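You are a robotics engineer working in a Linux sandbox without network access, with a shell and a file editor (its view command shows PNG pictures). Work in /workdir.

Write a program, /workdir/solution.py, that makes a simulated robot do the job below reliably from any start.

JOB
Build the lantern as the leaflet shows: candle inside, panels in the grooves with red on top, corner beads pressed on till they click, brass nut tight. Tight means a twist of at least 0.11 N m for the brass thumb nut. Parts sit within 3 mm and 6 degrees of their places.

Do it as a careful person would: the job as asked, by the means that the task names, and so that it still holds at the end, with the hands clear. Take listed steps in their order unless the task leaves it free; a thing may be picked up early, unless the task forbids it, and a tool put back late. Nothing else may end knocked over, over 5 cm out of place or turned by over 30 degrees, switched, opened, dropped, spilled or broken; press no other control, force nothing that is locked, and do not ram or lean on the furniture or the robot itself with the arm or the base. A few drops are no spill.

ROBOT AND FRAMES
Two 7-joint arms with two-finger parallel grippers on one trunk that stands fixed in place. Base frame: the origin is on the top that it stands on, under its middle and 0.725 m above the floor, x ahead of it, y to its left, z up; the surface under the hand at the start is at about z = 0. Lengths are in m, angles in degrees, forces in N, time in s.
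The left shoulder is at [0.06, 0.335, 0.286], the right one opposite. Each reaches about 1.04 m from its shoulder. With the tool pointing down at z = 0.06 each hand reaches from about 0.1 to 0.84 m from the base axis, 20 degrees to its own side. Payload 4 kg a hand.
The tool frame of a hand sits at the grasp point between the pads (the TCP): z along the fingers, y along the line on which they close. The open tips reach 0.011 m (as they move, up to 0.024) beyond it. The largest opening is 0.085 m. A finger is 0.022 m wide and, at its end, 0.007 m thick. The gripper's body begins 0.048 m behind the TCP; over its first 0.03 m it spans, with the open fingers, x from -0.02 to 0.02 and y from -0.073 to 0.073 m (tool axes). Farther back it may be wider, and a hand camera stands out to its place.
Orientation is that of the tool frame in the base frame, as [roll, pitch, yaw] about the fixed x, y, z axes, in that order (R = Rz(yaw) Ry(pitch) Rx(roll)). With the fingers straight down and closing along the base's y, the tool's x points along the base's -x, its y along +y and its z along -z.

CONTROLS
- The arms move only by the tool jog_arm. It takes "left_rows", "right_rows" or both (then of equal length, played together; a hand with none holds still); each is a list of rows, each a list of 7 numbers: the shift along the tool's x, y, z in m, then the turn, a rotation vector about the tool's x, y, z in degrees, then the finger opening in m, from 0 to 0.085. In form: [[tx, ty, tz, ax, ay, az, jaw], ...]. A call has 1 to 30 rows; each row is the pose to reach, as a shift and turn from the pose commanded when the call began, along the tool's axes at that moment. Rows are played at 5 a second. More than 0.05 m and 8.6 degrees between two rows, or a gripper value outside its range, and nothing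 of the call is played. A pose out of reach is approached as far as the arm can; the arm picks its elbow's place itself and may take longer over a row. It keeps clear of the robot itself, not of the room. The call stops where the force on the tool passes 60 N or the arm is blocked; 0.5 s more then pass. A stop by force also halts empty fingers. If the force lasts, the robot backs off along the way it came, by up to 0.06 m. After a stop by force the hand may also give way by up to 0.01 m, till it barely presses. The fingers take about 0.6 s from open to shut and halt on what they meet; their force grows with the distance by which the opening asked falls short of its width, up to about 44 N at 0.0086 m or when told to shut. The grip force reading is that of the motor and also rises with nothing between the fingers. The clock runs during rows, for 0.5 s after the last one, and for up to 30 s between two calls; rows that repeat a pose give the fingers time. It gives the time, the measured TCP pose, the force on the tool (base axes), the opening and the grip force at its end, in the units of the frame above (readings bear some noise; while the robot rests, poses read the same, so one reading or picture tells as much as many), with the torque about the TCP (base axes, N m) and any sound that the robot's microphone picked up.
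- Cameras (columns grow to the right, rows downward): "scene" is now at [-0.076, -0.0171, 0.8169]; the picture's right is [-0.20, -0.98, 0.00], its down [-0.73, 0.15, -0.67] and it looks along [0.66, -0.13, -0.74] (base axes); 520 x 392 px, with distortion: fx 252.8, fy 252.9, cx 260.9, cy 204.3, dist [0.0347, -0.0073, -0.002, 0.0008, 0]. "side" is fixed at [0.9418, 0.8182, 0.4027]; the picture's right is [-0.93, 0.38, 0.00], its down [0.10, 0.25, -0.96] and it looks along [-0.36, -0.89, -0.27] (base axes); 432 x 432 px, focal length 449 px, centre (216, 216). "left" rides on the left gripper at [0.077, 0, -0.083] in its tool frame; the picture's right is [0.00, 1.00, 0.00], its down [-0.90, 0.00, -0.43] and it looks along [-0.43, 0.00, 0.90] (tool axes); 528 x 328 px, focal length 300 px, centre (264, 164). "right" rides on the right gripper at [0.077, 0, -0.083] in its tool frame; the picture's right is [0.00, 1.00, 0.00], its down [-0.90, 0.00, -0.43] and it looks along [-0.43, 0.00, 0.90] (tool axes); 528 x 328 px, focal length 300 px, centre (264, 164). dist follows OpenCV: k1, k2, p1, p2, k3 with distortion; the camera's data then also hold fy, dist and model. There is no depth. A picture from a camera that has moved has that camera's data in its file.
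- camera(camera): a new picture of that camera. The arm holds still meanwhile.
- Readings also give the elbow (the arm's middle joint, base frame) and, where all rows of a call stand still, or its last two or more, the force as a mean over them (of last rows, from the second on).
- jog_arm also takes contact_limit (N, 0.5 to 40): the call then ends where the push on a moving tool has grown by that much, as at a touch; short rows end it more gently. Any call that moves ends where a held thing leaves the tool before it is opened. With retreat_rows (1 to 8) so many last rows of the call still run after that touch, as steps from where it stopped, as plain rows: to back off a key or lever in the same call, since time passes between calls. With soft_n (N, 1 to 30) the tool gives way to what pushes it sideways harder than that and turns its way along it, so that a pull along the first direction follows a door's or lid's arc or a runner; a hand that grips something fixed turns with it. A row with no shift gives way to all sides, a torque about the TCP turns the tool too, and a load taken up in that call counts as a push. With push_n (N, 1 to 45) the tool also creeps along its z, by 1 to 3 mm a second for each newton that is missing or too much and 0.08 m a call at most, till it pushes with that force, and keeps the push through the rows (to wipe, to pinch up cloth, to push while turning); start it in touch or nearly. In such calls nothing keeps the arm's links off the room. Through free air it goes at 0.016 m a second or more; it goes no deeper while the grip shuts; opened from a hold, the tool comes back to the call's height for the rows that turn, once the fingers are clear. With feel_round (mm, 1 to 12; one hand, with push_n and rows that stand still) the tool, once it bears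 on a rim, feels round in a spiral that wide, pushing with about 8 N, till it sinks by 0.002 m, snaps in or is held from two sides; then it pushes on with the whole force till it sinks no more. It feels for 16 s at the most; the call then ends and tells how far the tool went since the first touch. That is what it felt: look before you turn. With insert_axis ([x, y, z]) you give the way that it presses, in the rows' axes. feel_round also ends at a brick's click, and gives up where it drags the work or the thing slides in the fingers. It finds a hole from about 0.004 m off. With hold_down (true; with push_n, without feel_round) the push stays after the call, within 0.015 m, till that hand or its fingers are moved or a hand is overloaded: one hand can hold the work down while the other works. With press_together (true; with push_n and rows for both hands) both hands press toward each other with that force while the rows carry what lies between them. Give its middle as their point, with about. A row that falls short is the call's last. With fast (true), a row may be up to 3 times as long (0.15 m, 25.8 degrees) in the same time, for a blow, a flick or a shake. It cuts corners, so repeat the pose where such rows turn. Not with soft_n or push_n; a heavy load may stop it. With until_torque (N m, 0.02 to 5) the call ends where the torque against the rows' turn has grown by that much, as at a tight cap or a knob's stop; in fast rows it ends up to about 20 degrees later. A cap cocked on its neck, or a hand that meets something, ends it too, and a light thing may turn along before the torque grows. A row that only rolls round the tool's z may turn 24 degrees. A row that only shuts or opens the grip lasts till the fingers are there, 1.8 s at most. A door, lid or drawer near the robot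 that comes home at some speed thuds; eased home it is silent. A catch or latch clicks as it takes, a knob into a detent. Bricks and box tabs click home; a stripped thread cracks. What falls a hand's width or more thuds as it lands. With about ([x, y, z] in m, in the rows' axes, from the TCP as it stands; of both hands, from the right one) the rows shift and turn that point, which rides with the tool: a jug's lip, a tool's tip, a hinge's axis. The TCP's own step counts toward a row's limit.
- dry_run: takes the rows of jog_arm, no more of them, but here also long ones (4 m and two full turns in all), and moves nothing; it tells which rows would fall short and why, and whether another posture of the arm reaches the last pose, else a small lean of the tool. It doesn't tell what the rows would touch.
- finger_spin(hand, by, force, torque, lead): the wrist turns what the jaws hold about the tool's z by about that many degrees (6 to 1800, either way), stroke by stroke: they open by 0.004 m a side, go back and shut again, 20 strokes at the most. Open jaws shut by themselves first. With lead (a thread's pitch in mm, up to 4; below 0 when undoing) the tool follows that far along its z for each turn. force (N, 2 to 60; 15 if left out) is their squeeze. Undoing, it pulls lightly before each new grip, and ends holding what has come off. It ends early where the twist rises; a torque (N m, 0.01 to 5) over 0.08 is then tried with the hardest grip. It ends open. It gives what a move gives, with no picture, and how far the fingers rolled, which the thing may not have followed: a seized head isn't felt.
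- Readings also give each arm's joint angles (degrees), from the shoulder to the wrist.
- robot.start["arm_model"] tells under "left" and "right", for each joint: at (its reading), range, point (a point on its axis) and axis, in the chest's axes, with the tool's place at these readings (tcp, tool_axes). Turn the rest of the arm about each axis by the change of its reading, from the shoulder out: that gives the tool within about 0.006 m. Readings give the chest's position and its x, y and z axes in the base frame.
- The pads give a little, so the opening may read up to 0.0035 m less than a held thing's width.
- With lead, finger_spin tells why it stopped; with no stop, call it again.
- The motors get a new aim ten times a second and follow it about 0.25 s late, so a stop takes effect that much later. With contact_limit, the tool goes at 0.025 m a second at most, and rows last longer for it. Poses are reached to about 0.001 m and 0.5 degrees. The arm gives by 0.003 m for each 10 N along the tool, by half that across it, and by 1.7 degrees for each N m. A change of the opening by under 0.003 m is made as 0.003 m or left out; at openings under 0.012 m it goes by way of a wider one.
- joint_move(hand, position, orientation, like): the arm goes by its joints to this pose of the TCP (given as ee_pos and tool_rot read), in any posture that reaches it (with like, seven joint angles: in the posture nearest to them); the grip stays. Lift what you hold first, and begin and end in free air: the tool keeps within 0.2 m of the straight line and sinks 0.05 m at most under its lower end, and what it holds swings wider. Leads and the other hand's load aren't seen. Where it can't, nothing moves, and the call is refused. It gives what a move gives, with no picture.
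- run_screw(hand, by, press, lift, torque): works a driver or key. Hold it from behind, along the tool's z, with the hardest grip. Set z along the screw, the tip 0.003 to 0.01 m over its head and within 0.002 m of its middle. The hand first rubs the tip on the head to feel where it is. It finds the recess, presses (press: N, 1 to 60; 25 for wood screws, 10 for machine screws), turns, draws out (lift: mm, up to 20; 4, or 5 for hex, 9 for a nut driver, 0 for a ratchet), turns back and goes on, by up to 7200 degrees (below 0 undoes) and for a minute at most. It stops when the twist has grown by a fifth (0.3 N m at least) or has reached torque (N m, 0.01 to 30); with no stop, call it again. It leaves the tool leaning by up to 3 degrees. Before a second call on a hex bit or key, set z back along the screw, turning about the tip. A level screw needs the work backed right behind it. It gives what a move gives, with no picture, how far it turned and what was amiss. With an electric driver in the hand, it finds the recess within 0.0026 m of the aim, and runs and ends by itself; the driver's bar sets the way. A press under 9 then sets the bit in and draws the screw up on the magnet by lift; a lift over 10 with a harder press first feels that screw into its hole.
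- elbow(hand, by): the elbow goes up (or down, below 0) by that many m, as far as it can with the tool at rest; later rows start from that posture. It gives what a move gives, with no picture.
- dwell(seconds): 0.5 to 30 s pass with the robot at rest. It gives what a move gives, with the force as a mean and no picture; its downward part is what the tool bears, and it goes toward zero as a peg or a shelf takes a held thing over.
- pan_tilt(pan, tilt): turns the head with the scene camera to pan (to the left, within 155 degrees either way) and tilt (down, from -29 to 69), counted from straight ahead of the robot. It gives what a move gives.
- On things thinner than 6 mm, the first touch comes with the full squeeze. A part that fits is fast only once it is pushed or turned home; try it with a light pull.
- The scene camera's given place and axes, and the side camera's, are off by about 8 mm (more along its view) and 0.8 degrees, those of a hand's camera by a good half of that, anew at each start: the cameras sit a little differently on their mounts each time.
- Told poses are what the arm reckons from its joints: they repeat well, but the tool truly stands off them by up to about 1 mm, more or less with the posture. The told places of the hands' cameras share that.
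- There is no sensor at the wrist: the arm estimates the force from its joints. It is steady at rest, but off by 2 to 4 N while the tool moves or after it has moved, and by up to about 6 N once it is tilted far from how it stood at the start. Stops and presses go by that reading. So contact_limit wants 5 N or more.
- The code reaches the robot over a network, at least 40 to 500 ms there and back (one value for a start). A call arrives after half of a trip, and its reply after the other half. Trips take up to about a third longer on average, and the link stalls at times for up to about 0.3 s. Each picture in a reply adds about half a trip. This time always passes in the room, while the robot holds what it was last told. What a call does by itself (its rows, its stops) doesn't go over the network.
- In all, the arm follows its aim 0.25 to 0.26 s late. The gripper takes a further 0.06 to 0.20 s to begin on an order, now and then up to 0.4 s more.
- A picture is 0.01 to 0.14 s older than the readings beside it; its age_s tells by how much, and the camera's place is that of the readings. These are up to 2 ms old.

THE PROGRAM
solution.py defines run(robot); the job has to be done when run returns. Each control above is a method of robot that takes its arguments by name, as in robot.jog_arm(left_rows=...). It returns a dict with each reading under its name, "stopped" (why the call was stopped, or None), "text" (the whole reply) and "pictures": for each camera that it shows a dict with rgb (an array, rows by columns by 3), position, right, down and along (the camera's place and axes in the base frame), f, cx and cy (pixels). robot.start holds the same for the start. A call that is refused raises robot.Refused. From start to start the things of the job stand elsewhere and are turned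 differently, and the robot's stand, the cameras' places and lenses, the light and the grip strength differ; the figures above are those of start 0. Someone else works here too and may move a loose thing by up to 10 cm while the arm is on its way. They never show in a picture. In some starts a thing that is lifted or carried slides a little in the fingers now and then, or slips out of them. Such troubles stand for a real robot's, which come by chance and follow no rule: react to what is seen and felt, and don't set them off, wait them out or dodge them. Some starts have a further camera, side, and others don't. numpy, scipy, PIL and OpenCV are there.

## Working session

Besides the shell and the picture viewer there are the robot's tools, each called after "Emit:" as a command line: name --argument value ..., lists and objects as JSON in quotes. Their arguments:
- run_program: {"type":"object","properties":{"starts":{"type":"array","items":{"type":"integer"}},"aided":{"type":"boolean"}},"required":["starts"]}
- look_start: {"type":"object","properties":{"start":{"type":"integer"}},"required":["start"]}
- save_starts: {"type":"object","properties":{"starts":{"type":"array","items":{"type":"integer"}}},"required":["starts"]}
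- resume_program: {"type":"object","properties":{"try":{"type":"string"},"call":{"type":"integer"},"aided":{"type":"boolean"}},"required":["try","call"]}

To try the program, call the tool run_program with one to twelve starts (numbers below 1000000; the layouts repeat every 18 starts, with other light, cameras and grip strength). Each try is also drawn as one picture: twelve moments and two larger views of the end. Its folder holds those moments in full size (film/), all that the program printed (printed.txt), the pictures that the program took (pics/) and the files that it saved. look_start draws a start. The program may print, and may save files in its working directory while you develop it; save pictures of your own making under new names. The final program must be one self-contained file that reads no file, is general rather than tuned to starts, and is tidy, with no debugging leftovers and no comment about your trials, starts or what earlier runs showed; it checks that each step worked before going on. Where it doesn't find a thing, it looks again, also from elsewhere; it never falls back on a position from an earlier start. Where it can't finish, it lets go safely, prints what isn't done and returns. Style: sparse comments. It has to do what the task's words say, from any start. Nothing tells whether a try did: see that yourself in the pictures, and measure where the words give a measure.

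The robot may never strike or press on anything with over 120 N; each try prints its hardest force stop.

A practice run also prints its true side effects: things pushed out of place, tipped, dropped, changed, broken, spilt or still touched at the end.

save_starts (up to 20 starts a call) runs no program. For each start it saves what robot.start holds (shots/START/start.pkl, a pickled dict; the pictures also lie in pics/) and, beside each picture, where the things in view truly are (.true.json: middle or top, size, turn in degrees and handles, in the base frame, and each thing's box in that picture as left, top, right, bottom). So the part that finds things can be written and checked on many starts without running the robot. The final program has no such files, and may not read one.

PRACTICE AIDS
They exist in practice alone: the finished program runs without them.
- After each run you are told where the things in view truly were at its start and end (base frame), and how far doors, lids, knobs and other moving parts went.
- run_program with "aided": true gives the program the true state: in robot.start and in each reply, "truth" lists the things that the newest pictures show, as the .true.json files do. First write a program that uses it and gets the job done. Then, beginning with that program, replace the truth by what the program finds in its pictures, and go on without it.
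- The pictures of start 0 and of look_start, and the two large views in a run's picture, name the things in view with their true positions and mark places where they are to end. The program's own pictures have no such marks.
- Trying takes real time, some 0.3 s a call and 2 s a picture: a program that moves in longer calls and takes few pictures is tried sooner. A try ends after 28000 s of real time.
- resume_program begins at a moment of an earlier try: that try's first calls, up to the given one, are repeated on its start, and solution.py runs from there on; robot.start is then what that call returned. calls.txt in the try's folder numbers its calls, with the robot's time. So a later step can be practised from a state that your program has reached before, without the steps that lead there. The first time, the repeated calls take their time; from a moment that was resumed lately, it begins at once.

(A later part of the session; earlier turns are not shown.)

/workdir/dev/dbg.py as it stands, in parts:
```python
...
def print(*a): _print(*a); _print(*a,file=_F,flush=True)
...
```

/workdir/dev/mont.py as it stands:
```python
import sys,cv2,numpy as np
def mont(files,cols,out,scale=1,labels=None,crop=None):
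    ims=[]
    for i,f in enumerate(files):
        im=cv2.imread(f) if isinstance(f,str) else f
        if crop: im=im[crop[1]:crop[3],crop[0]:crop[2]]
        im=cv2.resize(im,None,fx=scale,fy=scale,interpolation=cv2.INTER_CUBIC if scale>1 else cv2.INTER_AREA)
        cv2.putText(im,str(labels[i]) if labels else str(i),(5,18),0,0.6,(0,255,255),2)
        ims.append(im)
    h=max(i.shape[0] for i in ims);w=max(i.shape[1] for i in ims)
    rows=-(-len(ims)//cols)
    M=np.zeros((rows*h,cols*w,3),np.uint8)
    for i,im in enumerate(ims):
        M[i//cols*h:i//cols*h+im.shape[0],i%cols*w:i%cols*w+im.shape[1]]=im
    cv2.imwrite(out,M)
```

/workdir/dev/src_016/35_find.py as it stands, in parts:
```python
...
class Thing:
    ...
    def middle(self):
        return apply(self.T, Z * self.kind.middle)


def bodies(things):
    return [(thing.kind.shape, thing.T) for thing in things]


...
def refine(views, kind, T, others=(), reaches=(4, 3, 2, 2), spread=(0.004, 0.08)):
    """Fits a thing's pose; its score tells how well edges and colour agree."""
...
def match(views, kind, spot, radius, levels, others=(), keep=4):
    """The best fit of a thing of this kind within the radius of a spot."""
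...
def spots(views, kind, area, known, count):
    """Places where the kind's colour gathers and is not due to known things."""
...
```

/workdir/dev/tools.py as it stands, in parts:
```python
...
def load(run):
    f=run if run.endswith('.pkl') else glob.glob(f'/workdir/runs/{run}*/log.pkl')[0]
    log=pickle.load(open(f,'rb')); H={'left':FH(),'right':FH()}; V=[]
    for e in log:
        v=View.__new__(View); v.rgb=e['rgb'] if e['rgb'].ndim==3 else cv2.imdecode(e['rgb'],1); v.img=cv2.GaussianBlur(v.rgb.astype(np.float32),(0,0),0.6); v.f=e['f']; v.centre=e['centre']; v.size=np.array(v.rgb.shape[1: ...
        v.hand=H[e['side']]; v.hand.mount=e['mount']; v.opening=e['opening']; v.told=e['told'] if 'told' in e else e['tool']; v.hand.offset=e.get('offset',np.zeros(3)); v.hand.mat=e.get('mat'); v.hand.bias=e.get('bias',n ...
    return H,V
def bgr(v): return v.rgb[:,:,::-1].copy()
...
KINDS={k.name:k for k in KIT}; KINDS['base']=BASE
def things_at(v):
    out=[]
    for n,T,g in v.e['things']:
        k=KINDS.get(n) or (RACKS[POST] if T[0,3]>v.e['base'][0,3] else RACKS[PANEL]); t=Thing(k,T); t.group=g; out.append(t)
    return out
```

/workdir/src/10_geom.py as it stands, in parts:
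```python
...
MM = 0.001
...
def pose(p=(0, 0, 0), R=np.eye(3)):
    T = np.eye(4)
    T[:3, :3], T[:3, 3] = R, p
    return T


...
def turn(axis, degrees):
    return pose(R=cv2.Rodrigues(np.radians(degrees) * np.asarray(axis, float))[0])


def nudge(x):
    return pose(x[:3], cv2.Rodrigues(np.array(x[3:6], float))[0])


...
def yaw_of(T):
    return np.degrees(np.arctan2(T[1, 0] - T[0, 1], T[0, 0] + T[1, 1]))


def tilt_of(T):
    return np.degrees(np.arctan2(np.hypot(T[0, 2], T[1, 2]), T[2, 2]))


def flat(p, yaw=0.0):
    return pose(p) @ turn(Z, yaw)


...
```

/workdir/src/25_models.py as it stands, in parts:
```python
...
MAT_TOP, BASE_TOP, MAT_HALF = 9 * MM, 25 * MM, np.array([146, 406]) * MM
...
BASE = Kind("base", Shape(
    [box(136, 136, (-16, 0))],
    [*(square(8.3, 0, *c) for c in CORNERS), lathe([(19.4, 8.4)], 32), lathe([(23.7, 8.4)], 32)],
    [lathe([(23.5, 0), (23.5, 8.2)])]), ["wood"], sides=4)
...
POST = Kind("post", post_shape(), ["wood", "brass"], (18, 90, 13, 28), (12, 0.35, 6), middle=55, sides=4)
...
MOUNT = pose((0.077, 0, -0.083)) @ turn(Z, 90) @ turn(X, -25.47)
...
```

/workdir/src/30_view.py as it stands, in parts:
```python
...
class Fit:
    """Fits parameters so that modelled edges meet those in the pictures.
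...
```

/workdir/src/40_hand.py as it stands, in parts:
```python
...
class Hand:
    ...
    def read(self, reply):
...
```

Emit:
run_program --starts '[59,45,48,49]'

```text
start 59: the program ran to its end; ended at 1155 s after 593 calls; force stops 0; side effects: none; picture: runs/018_start59/film.png
truly, at the start (base frame, m): battery candle middle [0.544, 0.136, 0.04], turned -72.0 degrees; grooved post middle [0.635, 0.205, 0.083], turned 90.0 degrees; grooved post middle [0.635, 0.265, 0.083], turned 90.0 degrees; grooved post middle [0.635, 0.325, 0.083], turned 90.0 degrees; grooved post middle [0.635, 0.385, 0.083], turned 90.0 degrees; red and blue panel middle [0.495, 0.214, 0.063], turned 180.0 degrees; red and blue panel middle [0.495, 0.27, 0.063], turned 180.0 degrees; red and blue panel middle [0.495, 0.326, 0.063], turned 180.0 degrees; red and blue panel middle [0.495, 0.382, 0.063], turned 180.0 degrees; top frame middle [0.49, -0.17, 0.04], turned 90.0 degrees; lantern roof middle [0.457, -0.386, 0.029], turned -175.0 degrees; red corner bead middle [0.607, -0.141, 0.019], turned -61.0 degrees; red corner bead middle [0.706, -0.172, 0.01], turned 163.0 degrees; red corner bead middle [0.655, 0.006, 0.019], turned -15.0 degrees; red corner bead middle [0.717, -0.261, 0.01], turned 22.0 degrees; brass thumb nut middle [0.643, -0.264, 0.024], turned -26.0 degrees
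truly, at the end (base frame, m): battery candle middle [0.55, 0.015, 0.056], turned -59.0 degrees; grooved post middle [0.602, 0.067, 0.085], turned -180.0 degrees; grooved post middle [0.602, -0.037, 0.085], turned -180.0 degrees; grooved post middle [0.498, -0.037, 0.085], turned -180.0 degrees; grooved post middle [0.498, 0.067, 0.085], turned 90.0 degrees; red and blue panel middle [0.549, -0.037, 0.079], turned 179.0 degrees; red and blue panel middle [0.602, 0.014, 0.079], turned 89.0 degrees; red and blue panel middle [0.498, 0.016, 0.079], turned 89.0 degrees; red and blue panel middle [0.551, 0.067, 0.079], turned 179.0 degrees; top frame middle [0.55, 0.015, 0.166], turned 89.0 degrees; lantern roof middle [0.55, 0.015, 0.165], turned -91.0 degrees; red corner bead middle [0.602, 0.067, 0.155], turned -28.0 degrees; red corner bead middle [0.602, -0.037, 0.155], turned 167.0 degrees; red corner bead middle [0.498, 0.067, 0.155], turned 13.0 degrees; red corner bead middle [0.498, -0.037, 0.155], turned -39.0 degrees; brass thumb nut middle [0.55, 0.015, 0.199], turned -58.0 degrees

start 45: the program ran to its end; ended at 1220 s after 565 calls; force stops 0; side effects: none; picture: runs/018_start45/film.png
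truly, at the start (base frame, m): battery candle middle [0.699, 0.218, 0.019], turned -95.0 degrees; grooved post middle [0.585, 0.355, 0.083], turned 90.0 degrees; grooved post middle [0.585, 0.415, 0.083], turned 90.0 degrees; grooved post middle [0.585, 0.475, 0.083], turned 90.0 degrees; grooved post middle [0.585, 0.535, 0.083], turned 90.0 degrees; red and blue panel middle [0.445, 0.364, 0.063], turned 180.0 degrees; red and blue panel middle [0.445, 0.42, 0.063], turned 180.0 degrees; red and blue panel middle [0.445, 0.476, 0.063], turned 180.0 degrees; red and blue panel middle [0.445, 0.532, 0.063], turned 180.0 degrees; top frame middle [0.33, 0.26, 0.038], turned -73.0 degrees; lantern roof middle [0.415, -0.122, 0.029], turned 162.0 degrees; red corner bead middle [0.59, 0.015, 0.019], turned 90.0 degrees; red corner bead middle [0.616, -0.185, 0.019], turned -99.0 degrees; red corner bead middle [0.61, -0.222, 0.019], turned -69.0 degrees; red corner bead middle [0.66, 0.119, 0.01], turned 60.0 degrees; brass thumb nut middle [0.632, -0.017, 0.024], turned 78.0 degrees
truly, at the end (base frame, m): battery candle middle [0.5, 0.165, 0.056], turned -154.0 degrees; grooved post middle [0.552, 0.217, 0.085], turned 0.0 degrees; grooved post middle [0.552, 0.113, 0.085], turned 0.0 degrees; grooved post middle [0.448, 0.113, 0.085], turned 0.0 degrees; grooved post middle [0.448, 0.217, 0.085], turned 90.0 degrees; red and blue panel middle [0.499, 0.113, 0.079], turned 179.0 degrees; red and blue panel middle [0.552, 0.164, 0.079], turned 89.0 degrees; red and blue panel middle [0.448, 0.166, 0.079], turned 89.0 degrees; red and blue panel middle [0.501, 0.217, 0.079], turned 179.0 degrees; top frame middle [0.5, 0.165, 0.166], turned -91.0 degrees; lantern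 roof middle [0.5, 0.165, 0.165], turned 179.0 degrees; red corner bead middle [0.552, 0.113, 0.155], turned 129.0 degrees; red corner bead middle [0.448, 0.113, 0.155], turned -101.0 degrees; red corner bead middle [0.448, 0.217, 0.155], turned -34.0 degrees; red corner bead middle [0.552, 0.217, 0.155], turned 52.0 degrees; brass thumb nut middle [0.5, 0.165, 0.199], turned 90.0 degrees

start 48: the program ran to its end; ended at 1002 s after 554 calls; force stops 0; side effects: none; picture: runs/018_start48/film.png
truly, at the start (base frame, m): battery candle middle [0.718, 0.011, 0.034], turned 155.0 degrees; grooved post middle [0.635, 0.105, 0.083], turned 90.0 degrees; grooved post middle [0.635, 0.165, 0.083], turned 90.0 degrees; grooved post middle [0.635, 0.225, 0.083], turned 90.0 degrees; grooved post middle [0.635, 0.285, 0.083], turned 90.0 degrees; red and blue panel middle [0.495, 0.114, 0.063], turned 180.0 degrees; red and blue panel middle [0.495, 0.17, 0.063], turned 180.0 degrees; red and blue panel middle [0.495, 0.226, 0.063], turned 180.0 degrees; red and blue panel middle [0.495, 0.282, 0.063], turned 180.0 degrees; top frame middle [0.49, -0.27, 0.04], turned 90.0 degrees; lantern roof middle [0.424, -0.495, 0.029], turned -77.0 degrees; red corner bead middle [0.6, -0.224, 0.019], turned -90.0 degrees; red corner bead middle [0.578, 0.033, 0.019], turned -7.0 degrees; red corner bead middle [0.68, -0.074, 0.019], turned -74.0 degrees; red corner bead middle [0.606, -0.393, 0.019], turned -174.0 degrees; brass thumb nut middle [0.71, -0.142, 0.019], turned 144.0 degrees
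truly, at the end (base frame, m): battery candle middle [0.55, -0.086, 0.056], turned 128.0 degrees; grooved post middle [0.607, -0.026, 0.087], turned 180.0 degrees; grooved post middle [0.602, -0.143, 0.086], turned 180.0 degrees; grooved post middle [0.498, -0.141, 0.086], turned 0.0 degrees; grooved post middle [0.498, -0.033, 0.085], turned 90.0 degrees; red and blue panel middle [0.55, -0.142, 0.079], turned 179.0 degrees; red and blue panel middle [0.608, -0.079, 0.082], turned -88.0 degrees; red and blue panel middle [0.6, -0.085, 0.084], turned 92.0 degrees; red and blue panel middle [0.495, 0.282, 0.063], turned 180.0 degrees; top frame middle [0.49, -0.27, 0.04], turned 90.0 degrees; lantern roof middle [0.424, -0.495, 0.029], turned -77.0 degrees; red corner bead middle [0.6, -0.224, 0.019], turned -90.0 degrees; red corner bead middle [0.578, 0.033, 0.019], turned -7.0 degrees; red corner bead middle [0.638, -0.326, 0.019], turned -116.0 degrees; red corner bead middle [0.606, -0.393, 0.019], turned -174.0 degrees; brass thumb nut middle [0.71, -0.142, 0.019], turned 144.0 degrees
the panel left the fingers; trying again
the right arm did not get there (out of reach); trying again
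the right arm did not get there (out of reach); trying again
the right arm did not get there (out of reach); trying again
the panel does not go into its place; trying again
the fingers met something at the panel; trying again
the fingers met something at the panel; trying again
the panel could not be put in its place
not done: panel, panel, panel, top frame, bead, bead, bead, bead, roof, nut

start 49: the program ran to its end; ended at 574 s after 291 calls; force stops 0; side effects: none; picture: runs/018_start49/film.png
truly, at the start (base frame, m): battery candle middle [0.75, 0.109, 0.019], turned 94.0 degrees; grooved post middle [0.635, 0.205, 0.083], turned 90.0 degrees; grooved post middle [0.635, 0.265, 0.083], turned 90.0 degrees; grooved post middle [0.635, 0.325, 0.083], turned 90.0 degrees; grooved post middle [0.635, 0.385, 0.083], turned 90.0 degrees; red and blue panel middle [0.495, 0.214, 0.063], turned 180.0 degrees; red and blue panel middle [0.495, 0.27, 0.063], turned 180.0 degrees; red and blue panel middle [0.495, 0.326, 0.063], turned 180.0 degrees; red and blue panel middle [0.495, 0.382, 0.063], turned 180.0 degrees; top frame middle [0.49, -0.17, 0.04], turned 90.0 degrees; lantern roof middle [0.497, -0.378, 0.029], turned -4.0 degrees; red corner bead middle [0.64, -0.135, 0.019], turned 90.0 degrees; red corner bead middle [0.678, 0.049, 0.019], turned 111.0 degrees; red corner bead middle [0.589, -0.191, 0.019], turned -73.0 degrees; red corner bead middle [0.556, -0.271, 0.019], turned -30.0 degrees; brass thumb nut middle [0.631, -0.376, 0.024], turned -171.0 degrees
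truly, at the end (base frame, m): battery candle middle [0.55, 0.015, 0.056], turned -124.0 degrees; grooved post middle [0.602, 0.067, 0.085], turned 180.0 degrees; grooved post middle [0.602, -0.037, 0.085], turned 90.0 degrees; grooved post middle [0.635, 0.325, 0.083], turned 90.0 degrees; grooved post middle [0.498, -0.037, 0.085], turned 90.0 degrees; red and blue panel middle [0.495, 0.214, 0.063], turned 180.0 degrees; red and blue panel middle [0.495, 0.27, 0.063], turned 180.0 degrees; red and blue panel middle [0.495, 0.326, 0.063], turned 180.0 degrees; red and blue panel middle [0.495, 0.382, 0.063], turned 180.0 degrees; top frame middle [0.49, -0.17, 0.04], turned 90.0 degrees; lantern roof middle [0.497, -0.378, 0.029], turned -4.0 degrees; red corner bead middle [0.64, -0.135, 0.019], turned 90.0 degrees; red corner bead middle [0.678, 0.049, 0.019], turned 111.0 degrees; red corner bead middle [0.589, -0.191, 0.019], turned -73.0 degrees; red corner bead middle [0.556, -0.271, 0.019], turned -30.0 degrees; brass thumb nut middle [0.631, -0.376, 0.024], turned -171.0 degrees
no post was found
not done: post, panel, panel, panel, panel, top frame, bead, bead, bead, bead, roof, nut
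```

```bash
cd /workdir; grep -v "^  \." runs/018_start49/trace.txt | cut -c1-200 | tail -n +3
```

```text
#97 v39 seen candle 0.78 [740.5 108.1  19.9] 90.662 [0.82, 0.8]
#99 v40 seen candle 0.73 [740.5 108.5  19.4] 90.447 [0.75, 0.78, 0.73]
#102 v40 move candle right False False 11.2
#106 v41 load candle 0.0 [ 0.9 -0.2 -0.1 -0.   0.1  0.4 -0.2] [0.65, 0.66, 0.66, 0.64, 0.64, 0.36, 0.26, 0.26, 0.28, 0.28] 55
#119 v43 seen candle 0.7 [ 638.  -264.2   28.9] 89.46 [0.72, 0.74]
#121 v44 seen candle 0.68 [ 638.1 -264.7   29. ] 91.404 [0.58, 0.68, 0.85]
#124 v44 move candle right False False 4.4
#133 v45 load candle 0.0 [-0.2 -0.2 -0.   0.  -0.1 -0.1  0.1] [0.47, 0.61, 0.27, 0.25, 0.17, 0.15, 0.12, 0.13, 0.12, 0.11] 60
#143 v47 seen candle 0.7 [ 638.8 -264.7   30.3] 0.0 [0.7, 0.76]
#145 v48 seen candle 0.71 [ 638.8 -264.7   30.1] 0.0 [0.7, 0.75, 0.76]
#148 v48 move candle right True True 0.1
#151 v49 load candle 0.0 [-0.9  0.  -0.1 -0.  -0.3  0.1 -0. ] [0.58, 0.58, 0.58, 0.38, 0.37, 0.31, 0.3, 0.31, 0.31, 0.26] 109
#153 v49 left candle [0.3 0.4] 1.314
#161 v51 seen candle 0.65 [550.   15.4  46.4] 0.0 [0.69, 0.69]
#161 v51 placed candle [0.2 0.1 0.4] [0.2 0.1 0.4] 0.0
#167 v53 seen post 0.74 [634.5 204.6  80.1] 0.24 [0.71, 0.81]
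#169 v54 seen post 0.74 [634.6 204.6  80. ] 0.245 [0.7, 0.8, 0.77]
#172 v54 move post left True True 0.1
#176 v55 load post 0.0 [ 0.6 -0.1  0.   0.  -0.1  0.2 -0. ] [0.47, 0.49, 0.48, 0.33, 0.33, 0.26, 0.27, 0.26, 0.21, 0.21, 0.16] 101
#181 v55 left post [-0.1  0.1] 1.48
#188 v57 seen post 0.68 [601.9  66.6  81.8] 0.098 [0.66, 0.72]
#188 v57 placed post [-0.1 -0.4  1.8] [-0.3 -0.3  1.8] 0.869
#193 v59 seen post 0.72 [634.9 264.6  80. ] 0.082 [0.77, 0.71]
#195 v60 seen post 0.71 [635.  264.6  79.9] 0.074 [0.74, 0.7, 0.73]
#198 v60 move post left True True 0.1
#201 v61 load post 0.0 [ 0.3 -0.1  0.   0.  -0.4 -0.5  0.1] [0.53, 0.53, 0.35, 0.37, 0.35, 0.3, 0.31, 0.3, 0.27, 0.26, 0.22] 101
#203 v61 left post [ 0.2 -0.1] 12.196
#206 v61 left post [0.4 0.1] 1.796
#213 v63 seen post 0.68 [601.8 -36.8  81.8] 0.1 [0.73, 0.66]
#213 v63 placed post [0.2 0.1 1.8] [0.3 0.2 1.8] 0.308
#218 v65 seen post 0.73 [634.8 384.5  79.3] 0.055 [0.76, 0.73]
#220 v66 seen post 0.75 [634.8 384.5  79.3] 0.022 [0.76, 0.73, 0.85]
#223 v66 move post left True True 0.0
#226 v67 load post 0.0 [ 1.  -0.1  0.1  0.  -0.7  1.6  0.1] [0.54, 0.67, 0.66, 0.5, 0.49, 0.42, 0.41, 0.37, 0.4, 0.36, 0.29] 101
#231 v67 left post [ 0.3 -0.2] 1.193
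#238 v69 seen post 0.69 [497.9 -37.   81.8] 0.081 [0.71, 0.7]
#238 v69 placed post [ 0.4 -0.7  1.8] [ 0.4 -0.6  1.8] 0.258
no post was found
not done: post, panel, panel, panel, panel, top frame, bead, bead, bead, bead, roof, nut
```

```bash
cd /workdir; grep -v "^  \." runs/018_start48/trace.txt | cut -c1-170 | awk '/panel/{p=1} p' | head -60
```

```text
#301 v94 seen panel 0.89 [495.  113.4  65. ] 1.365 [0.9, 0.91]
#303 v95 seen panel 0.89 [495.1 113.3  65. ] 1.294 [0.92, 0.88, 0.93]
#308 v95 move panel right True True 0.0
#312 v95 perch 2.469
#316 v95 left panel -0.3
#323 v97 seen panel 0.95 [ 549.6 -137.3   80.3] 0.279 [0.99, 0.98]
#323 v97 placed panel [ 0.1 -0.2  1.3] [-0.1  0.2  1.2] 0.279
#328 v99 seen panel 0.93 [495.  169.   64.1] 1.399 [0.93, 0.96]
#330 v100 seen panel 0.93 [495.  169.1  64.1] 1.432 [0.93, 0.95, 0.95]
#333 v100 move panel right True True 0.1
the panel left the fingers; trying again
#344 v102 seen panel 0.17 [491.9 177.5  53.1] 3.181 [0.44, 0.36]
#353 v106 seen panel 0.57 [597.3 -81.1  79.4] 3.453 [0.55, 0.63]
#356 v107 seen panel 0.73 [598.4 -85.6  78.5] 5.702 [0.88, 0.85, 0.39]
#362 v109 seen panel 0.59 [593.8 -71.3  61.2] 1.837 [0.54, 0.7]
the right arm did not get there (out of reach); trying again
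#370 v111 seen panel 0.57 [598.3 -76.5  49.4] 3.784 [0.72, 0.5]
the right arm did not get there (out of reach); trying again
#382 v113 seen panel 0.6 [596.6 -77.6  55.9] 4.499 [0.74, 0.52]
#384 v114 seen panel 0.54 [600.3 -78.   64.6] 4.036 [0.77, 0.31, 0.6]
#388 v116 seen panel 0.62 [595.2 -77.6  56.1] 4.688 [0.6, 0.77]
the right arm did not get there (out of reach); trying again
#398 v118 seen panel 0.38 [600.8 -82.5  52.3] 2.912 [0.51, 0.29]
#461 v146 seen panel 0.81 [495.5 224.9  64.8] 1.451 [0.79, 0.87]
#463 v147 seen panel 0.81 [495.5 224.8  64.8] 1.473 [0.8, 0.86, 0.82]
#468 v147 move panel left True True 1.7
#474 v147 perch -9.736
#477 v147 perch -9.536
#480 v147 perch -9.436
the panel does not go into its place; trying again
#498 v149 seen panel 0.77 [496.7 224.5  64.7] 2.641 [0.89, 0.7]
#500 v150 seen panel 0.81 [496.7 224.5  64.7] 2.65 [0.89, 0.69, 0.91]
#503 v150 move panel left True True 1.9
#510 v150 perch 0.631
#514 v150 left panel 26.2
#521 v152 seen panel 0.66 [602.6 -85.2  82.1] 1.996 [0.56, 0.81]
#523 v153 seen panel 0.59 [602.6 -85.2  82.1] 2.022 [0.56, 0.81, 0.0]
#527 v155 seen panel 0.65 [602.6 -85.8  82. ] 2.01 [0.58, 0.76]
#529 v156 seen panel 0.58 [602.6 -86.   82. ] 2.006 [0.58, 0.77, 0.0]
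#533 v158 seen panel 0.75 [600.2 -85.   86.5] 1.599 [0.76, 0.79]
#535 v159 seen panel 0.78 [599.8 -84.9  86.6] 1.504 [0.7, 0.87, 0.91]
the fingers met something at the panel; trying again
#547 v161 seen panel 0.85 [600.1 -85.3  85.3] 2.063 [0.78, 0.97]
#549 v162 seen panel 0.86 [600.1 -85.3  85.3] 2.078 [0.78, 0.97, 0.88]
the fingers met something at the panel; trying again
the panel could not be put in its place
not done: panel, panel, panel, top frame, bead, bead, bead, bead, roof, nut
```

```bash
cd /workdir; grep -E "^  \.(30[89]|31[0-7]|33[0-9]|34[0-3]) " runs/018_start48/trace.txt | cut -c1-230; cd dev; cat > x2.py <<'E'
from tools import *
H,V=load('018_start48')
ks=[100,103,104,105,106,107]
mont([bgr(V[k]) for k in ks],3,'/workdir/v/a.png',1,ks)
H,V=load('018_start49')
v=V[21]
for t in things_at(V[30]): print(t.kind.name,t.T[:3,3]*1e3,round(yaw_of(t.T)),round(tilt_of(t.T)))
print(len(V),[ (i,v.side[0],v.e['call']) for i,v in enumerate(V) if i<40])
E
python3 x2.py
```

```text
  .308 1 t581.1 r at [495.1,112.5,110.9] [-178.8,-0.3,0.1] F[-0.5,2.0,-0.5] o2.9 j[10,65,-51] sw-11 ez0.55  
  .309 3 t583.0 r at [494.7,112.5,137.2] [-178.8,-0.3,0.2] F[0.4,0.7,0.6] o2.9 j[10,69,-51] sw-11 ez0.55  
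  .310 13 t586.4 r at [549.8,-137.7,275.6] [-179.9,-0.4,-0.1] F[0.3,1.5,0.4] o2.9 j[7,78,-27] sw-9 ez0.65  
  .311 1 t587.2 r at [549.7,-143.1,274.5] [-179.9,-0.2,-0.1] F[-0.5,2.3,-0.4] o2.9 j[7,78,-26] sw-9 ez0.65  
  .312 30 t593.6 r at [550.6,-143.3,237.0] [-179.9,-0.3,-0.1] F[0.8,0.4,1.1] o2.9 j[7,72,-26] sw-9 ez0.64 ['stopped in row 29 (right hand): touch'] {'contact_limit': 6.5}
  .313 2 t594.6 r at [544.3,-137.6,244.2] [180.0,-4.0,-0.6] F[2.7,0.5,-1.4] o2.9 j[8,68,-29] sw-8 ez0.65  
  .314 28 t600.8 r at [549.6,-137.8,226.7] [-179.9,-0.2,-0.5] F[2.7,1.7,1.1] o2.9 j[7,71,-28] sw-8 ez0.64  {'contact_limit': 6.5}
  .315 24 t607.0 r at [549.2,-137.6,133.7] [-179.9,-0.2,-0.5] F[0.4,3.3,0.3] o2.9 j[8,57,-29] sw-8 ez0.61  {'contact_limit': 8}
  .316 8 t609.9 r at [549.7,-137.6,126.7] [-179.9,-0.3,-0.5] F[0.8,3.6,3.4] o2.9 j[9,56,-29] sw-8 ez0.61  {'contact_limit': 6.5}
  .317 2 t611.1 r at [549.3,-137.7,125.5] [-179.9,0.2,-0.5] F[1.9,2.9,0.3] o16.8 j[8,56,-28] sw-8 ez0.61  
  .331 11 t630.2 r at [495.0,168.2,112.7] [-178.8,-0.1,-0.2] F[-0.2,2.1,2.0] o16.8 j[8,73,-52] sw-10 ez0.51  {'contact_limit': 7}
  .332 1 t631.0 r at [494.8,167.5,109.6] [-178.8,-0.1,-0.2] F[-0.2,1.2,1.5] o16.8 j[8,72,-52] sw-10 ez0.51  
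  .333 1 t632.0 r at [494.7,168.0,109.6] [-178.6,-0.1,-0.1] F[0.3,1.8,1.6] o2.9 j[8,72,-52] sw-10 ez0.51  
  .334 3 t633.2 r at [495.4,167.7,137.8] [-178.6,-0.1,-0.2] F[1.0,1.6,0.1] o2.9 j[7,76,-52] sw-10 ez0.52  
  .335 19 t637.9 r at [584.3,-44.7,310.0] [-179.6,0.0,74.4] F[1.2,0.8,1.6] o2.9 j[16,96,38] sw-20 ez0.59  
  .336 elbow t639.2 r at [584.3,-44.4,310.1] [-179.6,0.0,74.3] F[1.1,1.5,0.9] o2.9 j[8,95,42] sw-11 ez0.59 ['right hand out of reach,approached as far as the arm can: row 1'] {'hand': 'right', 'by': 0.3}
  .337 3 t640.8 r at [602.2,-86.9,275.2] [-179.8,0.1,89.6] F[0.0,2.0,0.2] o0.0 j[10,88,60] sw-13 ez0.59 ['stopped in row 3 (right hand): the held thing left the tool'] 
  .338 2 t642.0 r at [602.2,-86.9,275.2] [-179.8,0.1,89.6] F[0.0,2.3,0.2] o12.0 j[10,88,60] sw-13 ez0.59  
  .339 4 t643.4 r at [602.1,-86.9,325.0] [-179.8,0.1,89.6] F[0.8,0.2,-0.5] o12.0 j[10,98,61] sw-13 ez0.59  
  .340 9 t646.1 r at [484.2,157.4,147.8] [-179.9,0.0,44.9] F[-0.3,1.3,1.5] o84.8 j[4,76,-6] sw-6 ez0.53  
  .342 9 t648.7 r at [483.5,175.5,147.0] [179.8,0.0,-28.9] F[-1.4,0.2,-0.2] o84.8 j[-8,80,-75] sw6 ez0.52  
  .343 2 t649.7 r at [483.9,179.5,147.0] [179.8,-0.1,-45.3] F[1.3,1.4,-0.1] o84.8 j[-11,80,-91] sw9 ez0.51  
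base [549.85  15.27  25.  ] 0 0
top frame [ 490.15 -169.38    8.94] 0 0
roof [ 497.13 -377.7     9.67] -4 0
panel [496.6  271.19   9.65] 0 1
panel [494.36 329.67  12.62] 0 4
panel [493.5  215.29   8.95] 0 1
panel [498.85 380.88  11.73] 178 1
post [639.12 385.1   25.07] -1 1
bead [ 640.33 -134.56    9.48] 0 1
bead [ 588.9  -190.56    8.93] 0 1
bead [678.37  49.45   9.6 ] 0 2
bead [ 555.71 -270.88    8.75] 0 2
nut [ 631.14 -375.55   10.81] 0 1
candle [720.14 105.84  19.94] 5 88
94 [(0, 'r', 8), (1, 'r', 10), (2, 'r', 12), (3, 'r', 14), (4, 'r', 16), (5, 'r', 18), (6, 'r', 20), (7, 'r', 23), (8, 'r', 26), (9, 'r', 28), (10, 'l', 32), (11, 'l', 34), (12, 'l', 36), (13, 'l', 38), (14, 'l', 40), (15, 'l', 42), (16, 'l', 44), (17, 'l', 47), (18, 'l', 50), (19, 'l', 52), (20, 'l', 55), (21, 'l', 57), (22, 'l', 59), (23, 'r', 62), (24, 'r', 64), (25, 'r', 66), (26, 'r', 68), (27, 'r', 70), (28, 'r', 72), (29, 'l', 75), (30, 'l', 77), (31, 'l', 79), (32, 'l', 81), (33, 'l', 83), (34, 'l', 85), (35, 'r', 88), (36, 'r', 90), (37, 'r', 92), (38, 'r', 94), (39, 'r', 97)]
```

View /workdir/v/a.png

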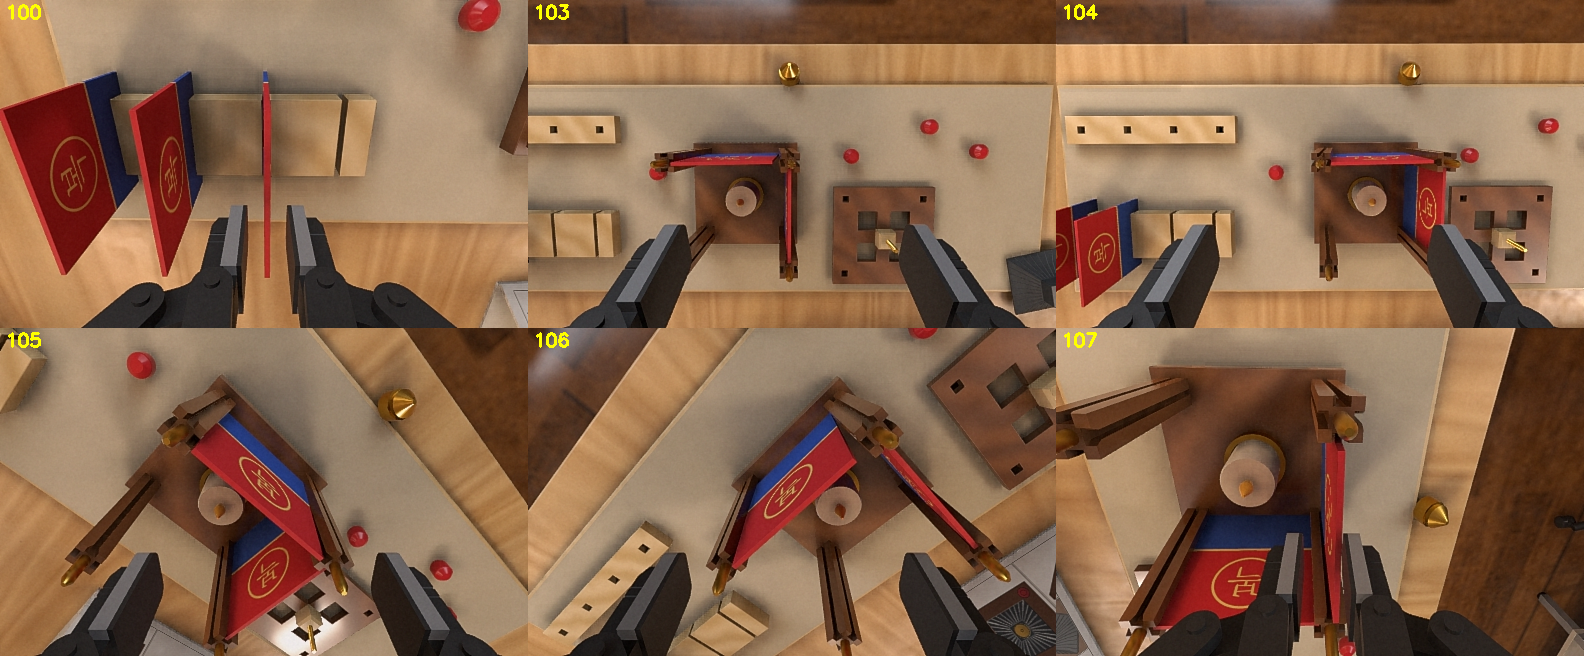

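```bash
cd /workdir/dev; cat > x2.py <<'E'
from tools import *
H,V=load('018_start49')
ks=[10,11,20,21,29,55]
mont([bgr(V[k]) for k in ks],3,'/workdir/v/a.png',1,ks)
B=V[40].e['base']
T=flat((.635,.325,.025),0)
for vs in ([10,11],[10,11,20,21],[29,30],[70+i for i in range(3)]):
    t=refine([V[k] for k in vs],POST,T); print(vs,t.score,t.fit.quality,t.fit.count,t.T[:3,3]*1e3)
th=[t for t in things_at(V[30]) if t.kind is not POST]
area=[(c-h-.015,c+h+.015) for c,h in zip(B[:2,3],MAT_HALF)]
for vs in ([0,1,2,10,11,12],[10,11,12,20,21,22,23,24,25]):
    vv=[V[k] for k in vs]
    for s in spots(vv,POST,area,th,7):
        t=match(vv,POST,s,0.032,[.011],bodies(th)); print(s*1e3,t.T[:3,3]*1e3,round(t.score,2),round(t.fit.quality,2))
print(H['left'].mat)
E
python3 x2.py
```

```text
[10, 11] 0.5423361046963618 0.5662626975506131 136 [636.19 324.09  24.56]
[10, 11, 20, 21] 0.5489283206378135 0.570315138325001 154 [635.67 324.05  24.58]
[29, 30] 0.5872111863765188 0.6181170382910723 114 [633.7  325.46  24.8 ]
[70, 71, 72] 0.5599152416400287 0.5761446689339426 207 [638.24 324.46  23.58]
[634.85 203.27   9.  ] [635.73 205.08  25.49] 0.54 0.55
[634.85 266.27   9.  ] [635.55 265.64  25.13] 0.47 0.48
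[634.85 326.27   9.  ] [635.59 323.52  24.35] 0.51 0.51
[637.85 380.27   9.  ] [639.12 385.1   25.07] 0.57 0.59
[634.85 224.27   9.  ] [635.79 205.12  25.33] 0.55 0.56
[634.85 245.27   9.  ] [635.52 264.01  24.37] 0.49 0.5
[631.85 305.27   9.  ] [635.59 323.52  24.35] 0.51 0.51
[634.85 263.27   9.  ] [634.28 264.84  24.35] 0.51 0.52
[634.85 203.27   9.  ] [635.9  204.27  25.16] 0.49 0.5
[634.85 326.27   9.  ] [635.21 324.88  25.24] 0.51 0.52
[637.85 380.27   9.  ] [639.31 385.02  25.  ] 0.58 0.6
[634.85 305.27   9.  ] [635.21 324.88  25.24] 0.51 0.52
[634.85 284.27   9.  ] [634.28 264.84  24.35] 0.51 0.52
[634.85 224.27   9.  ] [636.02 204.44  25.33] 0.49 0.5
[171.91 149.32 119.13]
```

View /workdir/v/a.png

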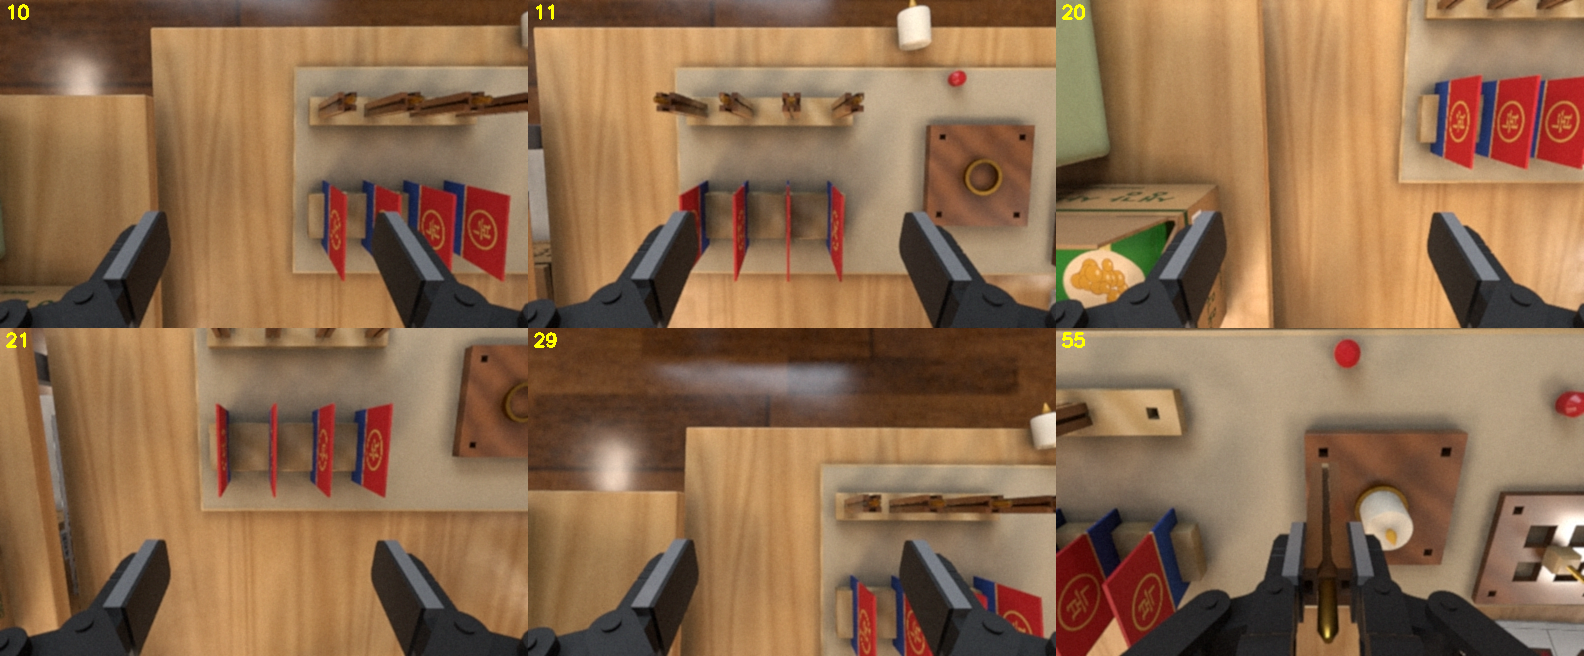

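```bash
cd /workdir; cat > dev/sumr.sh <<'E'
#!/bin/bash
for r in "$@"; do echo "== $r"; grep -v "^  \." $r/trace.txt | awk '
$3=="cal"{print "cal",$4,$5,$6,$7,$8,$9,$10,$11; next}
$3=="move"{printf "\n %s %s %s%s:", $1,$4,substr($5,1,1),($6=="True"||$7=="True")?"":"*"; next}
$3=="left"{printf " %.1f", $NF; next}
$3=="perch"{printf " p%.1f", $NF; next}
$3=="load"{ if ($5!="0.0" && $6!="0.0") printf " slid%s", ($4=="top")?$6:$5; next}
$3=="pressed"{printf " click%s/%.1f/%s", $4,$5,$NF; next}
$3=="twist"{printf " tw%s/%s/%s", $4,$5,$6; next}
$3=="placed"{n=split($0,a,/[][]/); printf " => [%s] %.1f", a[4], $NF; next}
$3=="seen"{next}
{printf "\n%s", substr($0,1,110)}'; echo; echo "elbow calls: $(grep -c ' elbow ' $r/trace.txt) leant: $(grep -c leant $r/trace.txt) min ez: $(grep -o 'ez0\.[0-9]*' $r/trace.txt | sort | head -1) max sw: $(grep -o ' sw-\?[0-9]*' $r/trace.txt | tr -d ' sw-' | sort -n | tail -1)"; done
E
chmod +x dev/sumr.sh; dev/sumr.sh runs/018_start59 runs/018_start45; dev/sumr.sh runs/018_start48 runs/018_start49 | head -14;  grep " cal " runs/018_start49/trace.txt
```

```text
== runs/018_start59
cal right 0.913 7 [550.3 15.1 24.7] -0.099 [-1.7
cal left 0.923 7 [549.2 15.3 25. ] -0.168

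 #64 bead r: slid0.003 => [ 0.1 -0.  -1.8] 0.0
 #88 candle l: 0.7 => [-0.   0.   0.1] 0.0
 #111 post l: 0.1 => [-0.  -0.   0.1] 0.4
 #134 post l: 0.2 => [ 0.   0.  -0.6] 0.2
 #160 post l: 10.7 0.3 => [ 0.3 -0.2 -0.5] 0.2
 #188 post l: 10.1 10.7 0.3 => [ 0.  -0.7  0.2] 0.7
 #225 panel l: p-0.6 0.2 => [0.  0.2 0.1] 0.4
 #252 panel l: p-1.1 1.3 => [-0.   0.2  0.2] 1.0
 #281 panel l: p-0.7 0.0 => [-0.   0.2  0.3] 0.3
 #310 panel l: p-0.4 0.0 => [ 0.1  0.3 -0.3] 0.8
 #343 top f: 0.3 => [-0.   0.7  0.4] 0.3
 #365 bead r: 1.2 click1/1.0/13.5] => [-0.   0.4  0.1] 0.0
 #398 bead r: 1.0 click1/0.9/16.5] => [0.3 0.2 0.3] 0.0
 #432 bead r*:
 #456 bead r*:
 #477 bead r: 1.2 click1/0.9/14.9] => [ 0.4 -0.1  0.3] 0.0
 #510 bead r: slid0.003 1.5 click1/0.6/15.7] => [-0.4 -0.2 -0.1] 0.0
 #543 roof r: 1.6 => [0.5 0.4 0.5] 0.6
 #567 nut r: 6.6 tw-0.15/0.11/-0.18 => [-0.  -0.1  0.5] 0.0
elbow calls: 15 leant: 0 min ez: ez0.44 max sw: 45
== runs/018_start45
cal right 0.812 7 [499.9 165. 24.6] 0.382 [
cal left 0.883 7 [500.1 165.1 24.8] -0.123 [

 #63 candle l*:
 #82 candle l*:
 #103 candle l: 0.9 => [ 0.3 -0.2  0.3] 0.0
 #127 post l: 0.6 => [ 0.3 -0.4  0.7] 0.4
 #154 post l: 0.8 => [ 0.2 -0.6  0.9] 0.0
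 #183 post l: 11.4 1.2 => [ 0.3 -0.   0.9] 0.5
 #210 post l: 11.2 1.1 => [-0.   0.   0.9] 0.1
 #239 panel l: p-0.2 0.4 => [-0.   0.2  1. ] 0.3
 #268 panel l: p0.7 0.1 => [0.  0.2 0.8] 0.3
 #298 panel l: p0.5 -0.5 => [ 0.  -0.6  0.3] 0.4
 #330 panel l: p0.8 0.1 => [-0.3 -0.1  0.4] 0.8
 #358 top f: 0.7 => [ 0.9 -0.4  0.3] 0.1
 #381 bead l: 2.0 click1/0.7/13.6] => [ 0.5 -0.2  1.2] 0.0
 #414 bead l: 2.1 click1/0.8/14.1] => [ 0.3 -0.3  0.8] 0.0
 #444 bead r: 2.7 click1/0.7/17.3] => [0.2 0.3 0.7] 0.0
 #478 bead r: 2.3 click1/0.5/15.9] => [0.2 0.1 0.8] 0.0
 #510 roof l: 1.4 => [ 0.  -0.1  0.8] 0.3
 #532 nut l: slid0.003 6.7 tw0.09/0.4/0.09 => [ 0.2 -0.1  0.7] 0.0
elbow calls: 17 leant: 0 min ez: ez0.42 max sw: 39
== runs/018_start48
cal right 0.908 7 [550.1 -85.5 24.7] -0.157 [-0.8
cal left 0.813 7 [549.9 -85.1 24.6] -0.656 [

 #104 bead r: => [-0.1 -0.5 -0.5] 0.0
 #130 candle l: 1.4 => [-0.1 -0.8  2.2] 0.0
 #155 post l: 1.4 => [0.1 0.  1.9] 1.2
 #179 post l: 1.8 => [ 0.7 -0.5  1.9] 0.4
 #202 post l: 12.5 12.3 1.5 => [0.  0.  2.2] 0.2
 #280 post l: 1.9 => [ 0.2 -0.9  2.2] 0.5
 #308 panel r: p2.5 -0.3 => [-0.1  0.2  1.2] 0.3
 #333 panel r: 0.0
the right arm did not get there (out of reach); trying again
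the right arm did not get there (out of reach); trying again
#28 v9 cal right 0.91 7 [550.1  15.1  24.6] -0.052 [-2.6  0.9  0.2  5.4 -4.5 -0.8] [ 0.4 -0.3  1.1]
#52 v19 cal left 0.852 7 [549.6  15.4  24.7] -0.618 [ -1.1   3.   -8.1   4.2 -10.8   5.9] [-0.6  0.3 -0.4]
```

```bash
cd /workdir/dev; cat > cal2.py <<'E'
from tools import *
import re
def cal(hand,views,guess,sz):
    def scene(x):
        hand.mount = MOUNT @ nudge(x[:6])
        return [(view, BASE.shape, pose(x[6:9]) @ guess @ turn(Z, np.degrees(x[9])), ()) for view in views]
    fit = Fit(scene, [0.005] * 3 + [0.015] * 3 + [0.008, 0.008, sz, 0.04], (16, 12, 8, 5, 3, 2, 2))
    return scene(fit.x)[0][2],fit
for run in sys.argv[1:]:
    H,V=load(run); tr=open(glob.glob(f'/workdir/runs/{run}*/trace.txt')[0]).read()
    B=V[-1].e['base']; TB=flat((round(B[0,3]*200)/200,round(B[1,3]*200)/200,.025),0)
    for h in H.values(): h.bias=np.zeros(3)
    seen=[(int(m[1]),m[2],np.array(m[3].split(),float)*MM,m[4].count(',')+1) for m in re.finditer(r'v(\d+) seen (\w+) 0\.[6-9]\d* \[([^\]]*)\] \S+ \[([^\]]*)\]',tr)]
    for side,ks in (('right',range(3,10)),('left',range(13,20))):
        for sz in (0.0004,0.004):
            T,fit=cal(H[side],[V[k] for k in ks],TB,sz); out={}
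            for k,name,mid,n in seen:
                if V[k].side!=side or n!=2 or name not in('post','panel','bead','candle'): continue
                kind=KINDS[name]; th=things_at(V[k]); t0=min((t for t in th if t.kind is kind),key=lambda t:np.linalg.norm(t.middle-mid))
                if tilt_of(t0.T)>8: continue
                t=refine(V[k-1:k+1],kind,pose(mid-t0.middle)@t0.T,bodies([q for q in th if q is not t0]))
                z=(t.middle[2]-kind.middle)*1e3; on=np.hypot(*(mid-TB[:3,3])[:2])<.09
                zt={'post':25 if on else 23,'panel':25 if on else 9,'candle':25 if on else 9*(z>4.5),'bead':145 if z>100 else 9*(z>4.5)}[name]
                out.setdefault(name+('+' if on else ''),[]).append(z-zt)
            print(run,side[0],sz,((T-TB)[:3,3]*1e3).round(1),round(yaw_of(T),2),(fit.x[:3]*1e3).round(1),round(fit.quality,2),' '.join(f'{k}:{np.median(v):.1f}' for k,v in sorted(out.items())),flush=True)
E
(python3 cal2.py 016_start37 016_start41 016_start42 016_start47 > /tmp/c1.txt & python3 cal2.py 018_start59 018_start45 018_start48 018_start49 > /tmp/c2.txt; wait); cat /tmp/c1.txt /tmp/c2.txt
```

```text
016_start37 r 0.0004 [ 0.2 -1.2 -0.2] 0.42 [-1.   3.7  2.6] 0.86 bead:-0.7 bead+:-0.1 candle:-0.1 candle+:0.2
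016_start37 r 0.004 [ 0.2 -1.2 -0.4] 0.43 [-1.   3.6  2.7] 0.86 bead:-0.9 bead+:-0.3 candle:-0.2 candle+:0.0
016_start37 l 0.0004 [ 0.4  0.6 -0.5] -0.0 [-3.2 -3.8 -0.4] 0.89 panel:-0.3 panel+:-0.1 post:0.0 post+:0.1
016_start37 l 0.004 [ 0.4  0.6 -0.7] 0.01 [-3.2 -3.9 -0.2] 0.9 panel:-0.6 panel+:-0.4 post:-0.2 post+:-0.2
016_start41 r 0.0004 [-0.4 -0.6 -0.2] 0.16 [-5.5  1.6 -2.9] 0.88 bead:-0.5 bead+:0.1
016_start41 r 0.004 [-0.4 -0.6 -0.4] 0.16 [-5.5  1.6 -2.8] 0.88 bead:-0.7 bead+:-0.0
016_start41 l 0.0004 [ 0.2 -0.5  0.1] -0.17 [ 4.1  2.3 -3.1] 0.87 candle+:0.3 panel:-0.1 panel+:0.1 post:0.1 post+:-0.1
016_start41 l 0.004 [ 0.2 -0.5  0.2] -0.17 [ 4.2  2.4 -3.1] 0.87 candle+:0.4 panel:-0.0 panel+:-0.1 post:0.2 post+:-0.0
016_start42 r 0.0004 [-0.2 -0.2 -0.8] -0.01 [-1.8 -3.   9.2] 0.89 bead:0.4 bead+:0.3 panel:1.4
016_start42 r 0.004 [-0.2 -0.2 -1.2] -0.07 [-1.7 -3.3  9.4] 0.89 bead:-0.1 bead+:-0.1 panel:0.9
016_start42 l 0.0004 [ 0.8  0.8 -0.8] 0.32 [ 3.3  0.1 -2. ] 0.78 candle:1.3 candle+:-0.1 panel:-0.3 panel+:-0.3 post:-0.6 post+:-0.2
016_start42 l 0.004 [ 0.8  0.8 -1.7] 0.28 [ 3.4 -0.7 -1.3] 0.78 candle:0.2 candle+:-1.3 panel:-1.6 panel+:-1.5 post:-1.8 post+:-1.4
016_start47 r 0.0004 [ 0.6 -0.1 -0.5] -0.23 [-2.4  1.3  6.4] 0.91 bead:-0.3 bead+:0.5
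016_start47 r 0.004 [ 0.6 -0.1 -0.8] -0.23 [-2.4  1.2  6.6] 0.91 bead:-0.6 bead+:0.2
016_start47 l 0.0004 [ 0.8  0.8 -0.4] -0.22 [ 1.6  2.4 -2.9] 0.91 candle:0.1 candle+:0.4 panel:0.2 panel+:0.1 post:0.1 post+:-0.2
016_start47 l 0.004 [ 0.8  0.8 -0.5] -0.22 [ 1.6  2.3 -2.8] 0.91 candle:-0.1 candle+:0.2 panel:-0.0 panel+:-0.1 post:-0.1 post+:-0.4
018_start59 r 0.0004 [ 0.3  0.1 -0.3] -0.08 [-1.8  2.4  1.3] 0.91 bead:-0.8 bead+:-0.1
018_start59 r 0.004 [ 0.3  0.1 -0.4] -0.08 [-1.8  2.3  1.4] 0.91 bead:-0.9 bead+:-0.3
018_start59 l 0.0004 [-0.8  0.3  0. ] -0.17 [  3.9   1.3 -10.9] 0.92 candle:-0.2 candle+:0.1 panel:-0.1 panel+:0.2 post:0.2 post+:-0.2
018_start59 l 0.004 [-0.8  0.3  0. ] -0.17 [  3.9   1.3 -10.9] 0.92 candle:-0.2 candle+:0.1 panel:-0.1 panel+:0.2 post:0.2 post+:-0.2
018_start45 r 0.0004 [-0.1  0.  -0.4] 0.38 [ 1.3 -1.5  6.1] 0.81 bead:-0.2 bead+:0.3
018_start45 r 0.004 [-0.1  0.  -0.7] 0.39 [ 1.2 -1.7  6.4] 0.81 bead:-0.5 bead+:-0.0
018_start45 l 0.0004 [ 0.1  0.1 -0.2] -0.13 [ 6.3  4.1 -2.2] 0.88 bead:-0.1 bead+:0.8 candle:0.4 candle+:0.1 panel:0.5 panel+:0.4 post:0.8 post+:0.8
018_start45 l 0.004 [ 0.1  0.1 -0.2] -0.13 [ 6.3  4.1 -2.2] 0.88 bead:-0.2 bead+:0.8 candle:0.3 candle+:0.1 panel:0.4 panel+:0.3 post:0.7 post+:0.7
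018_start48 r 0.0004 [ 0.1 -0.5 -0.3] -0.16 [-0.8 -1.5 -2.2] 0.91 bead:0.1 panel:3.1 panel+:-11.2
018_start48 r 0.004 [ 0.1 -0.5 -0.4] -0.15 [-0.8 -1.6 -2.1] 0.91 bead:-0.0 panel:2.9 panel+:-11.3
018_start48 l 0.0004 [-0.1 -0.1 -0.4] -0.65 [ 2.8 -6.4 -3. ] 0.81 candle+:1.8 panel:1.4 panel+:4.8 post:1.7 post+:1.7
018_start48 l 0.004 [-0.1 -0.1 -0.7] -0.67 [ 2.9 -6.6 -2.8] 0.81 candle+:1.4 panel:1.0 panel+:4.6 post:1.3 post+:1.4
018_start49 r 0.0004 [ 0.1  0.1 -0.4] -0.05 [-2.6  0.9  0.1] 0.91 candle:-0.0 candle+:0.2
018_start49 r 0.004 [ 0.1  0.1 -0.6] -0.05 [-2.6  0.8  0.3] 0.91 candle:-0.3 candle+:0.0
018_start49 l 0.0004 [-0.4  0.4 -0.3] -0.62 [-1.1  3.  -8.1] 0.85 post:1.7 post+:1.5
018_start49 l 0.004 [-0.4  0.4 -0.5] -0.61 [-1.1  2.8 -8. ] 0.85 post:1.5 post+:1.3
```

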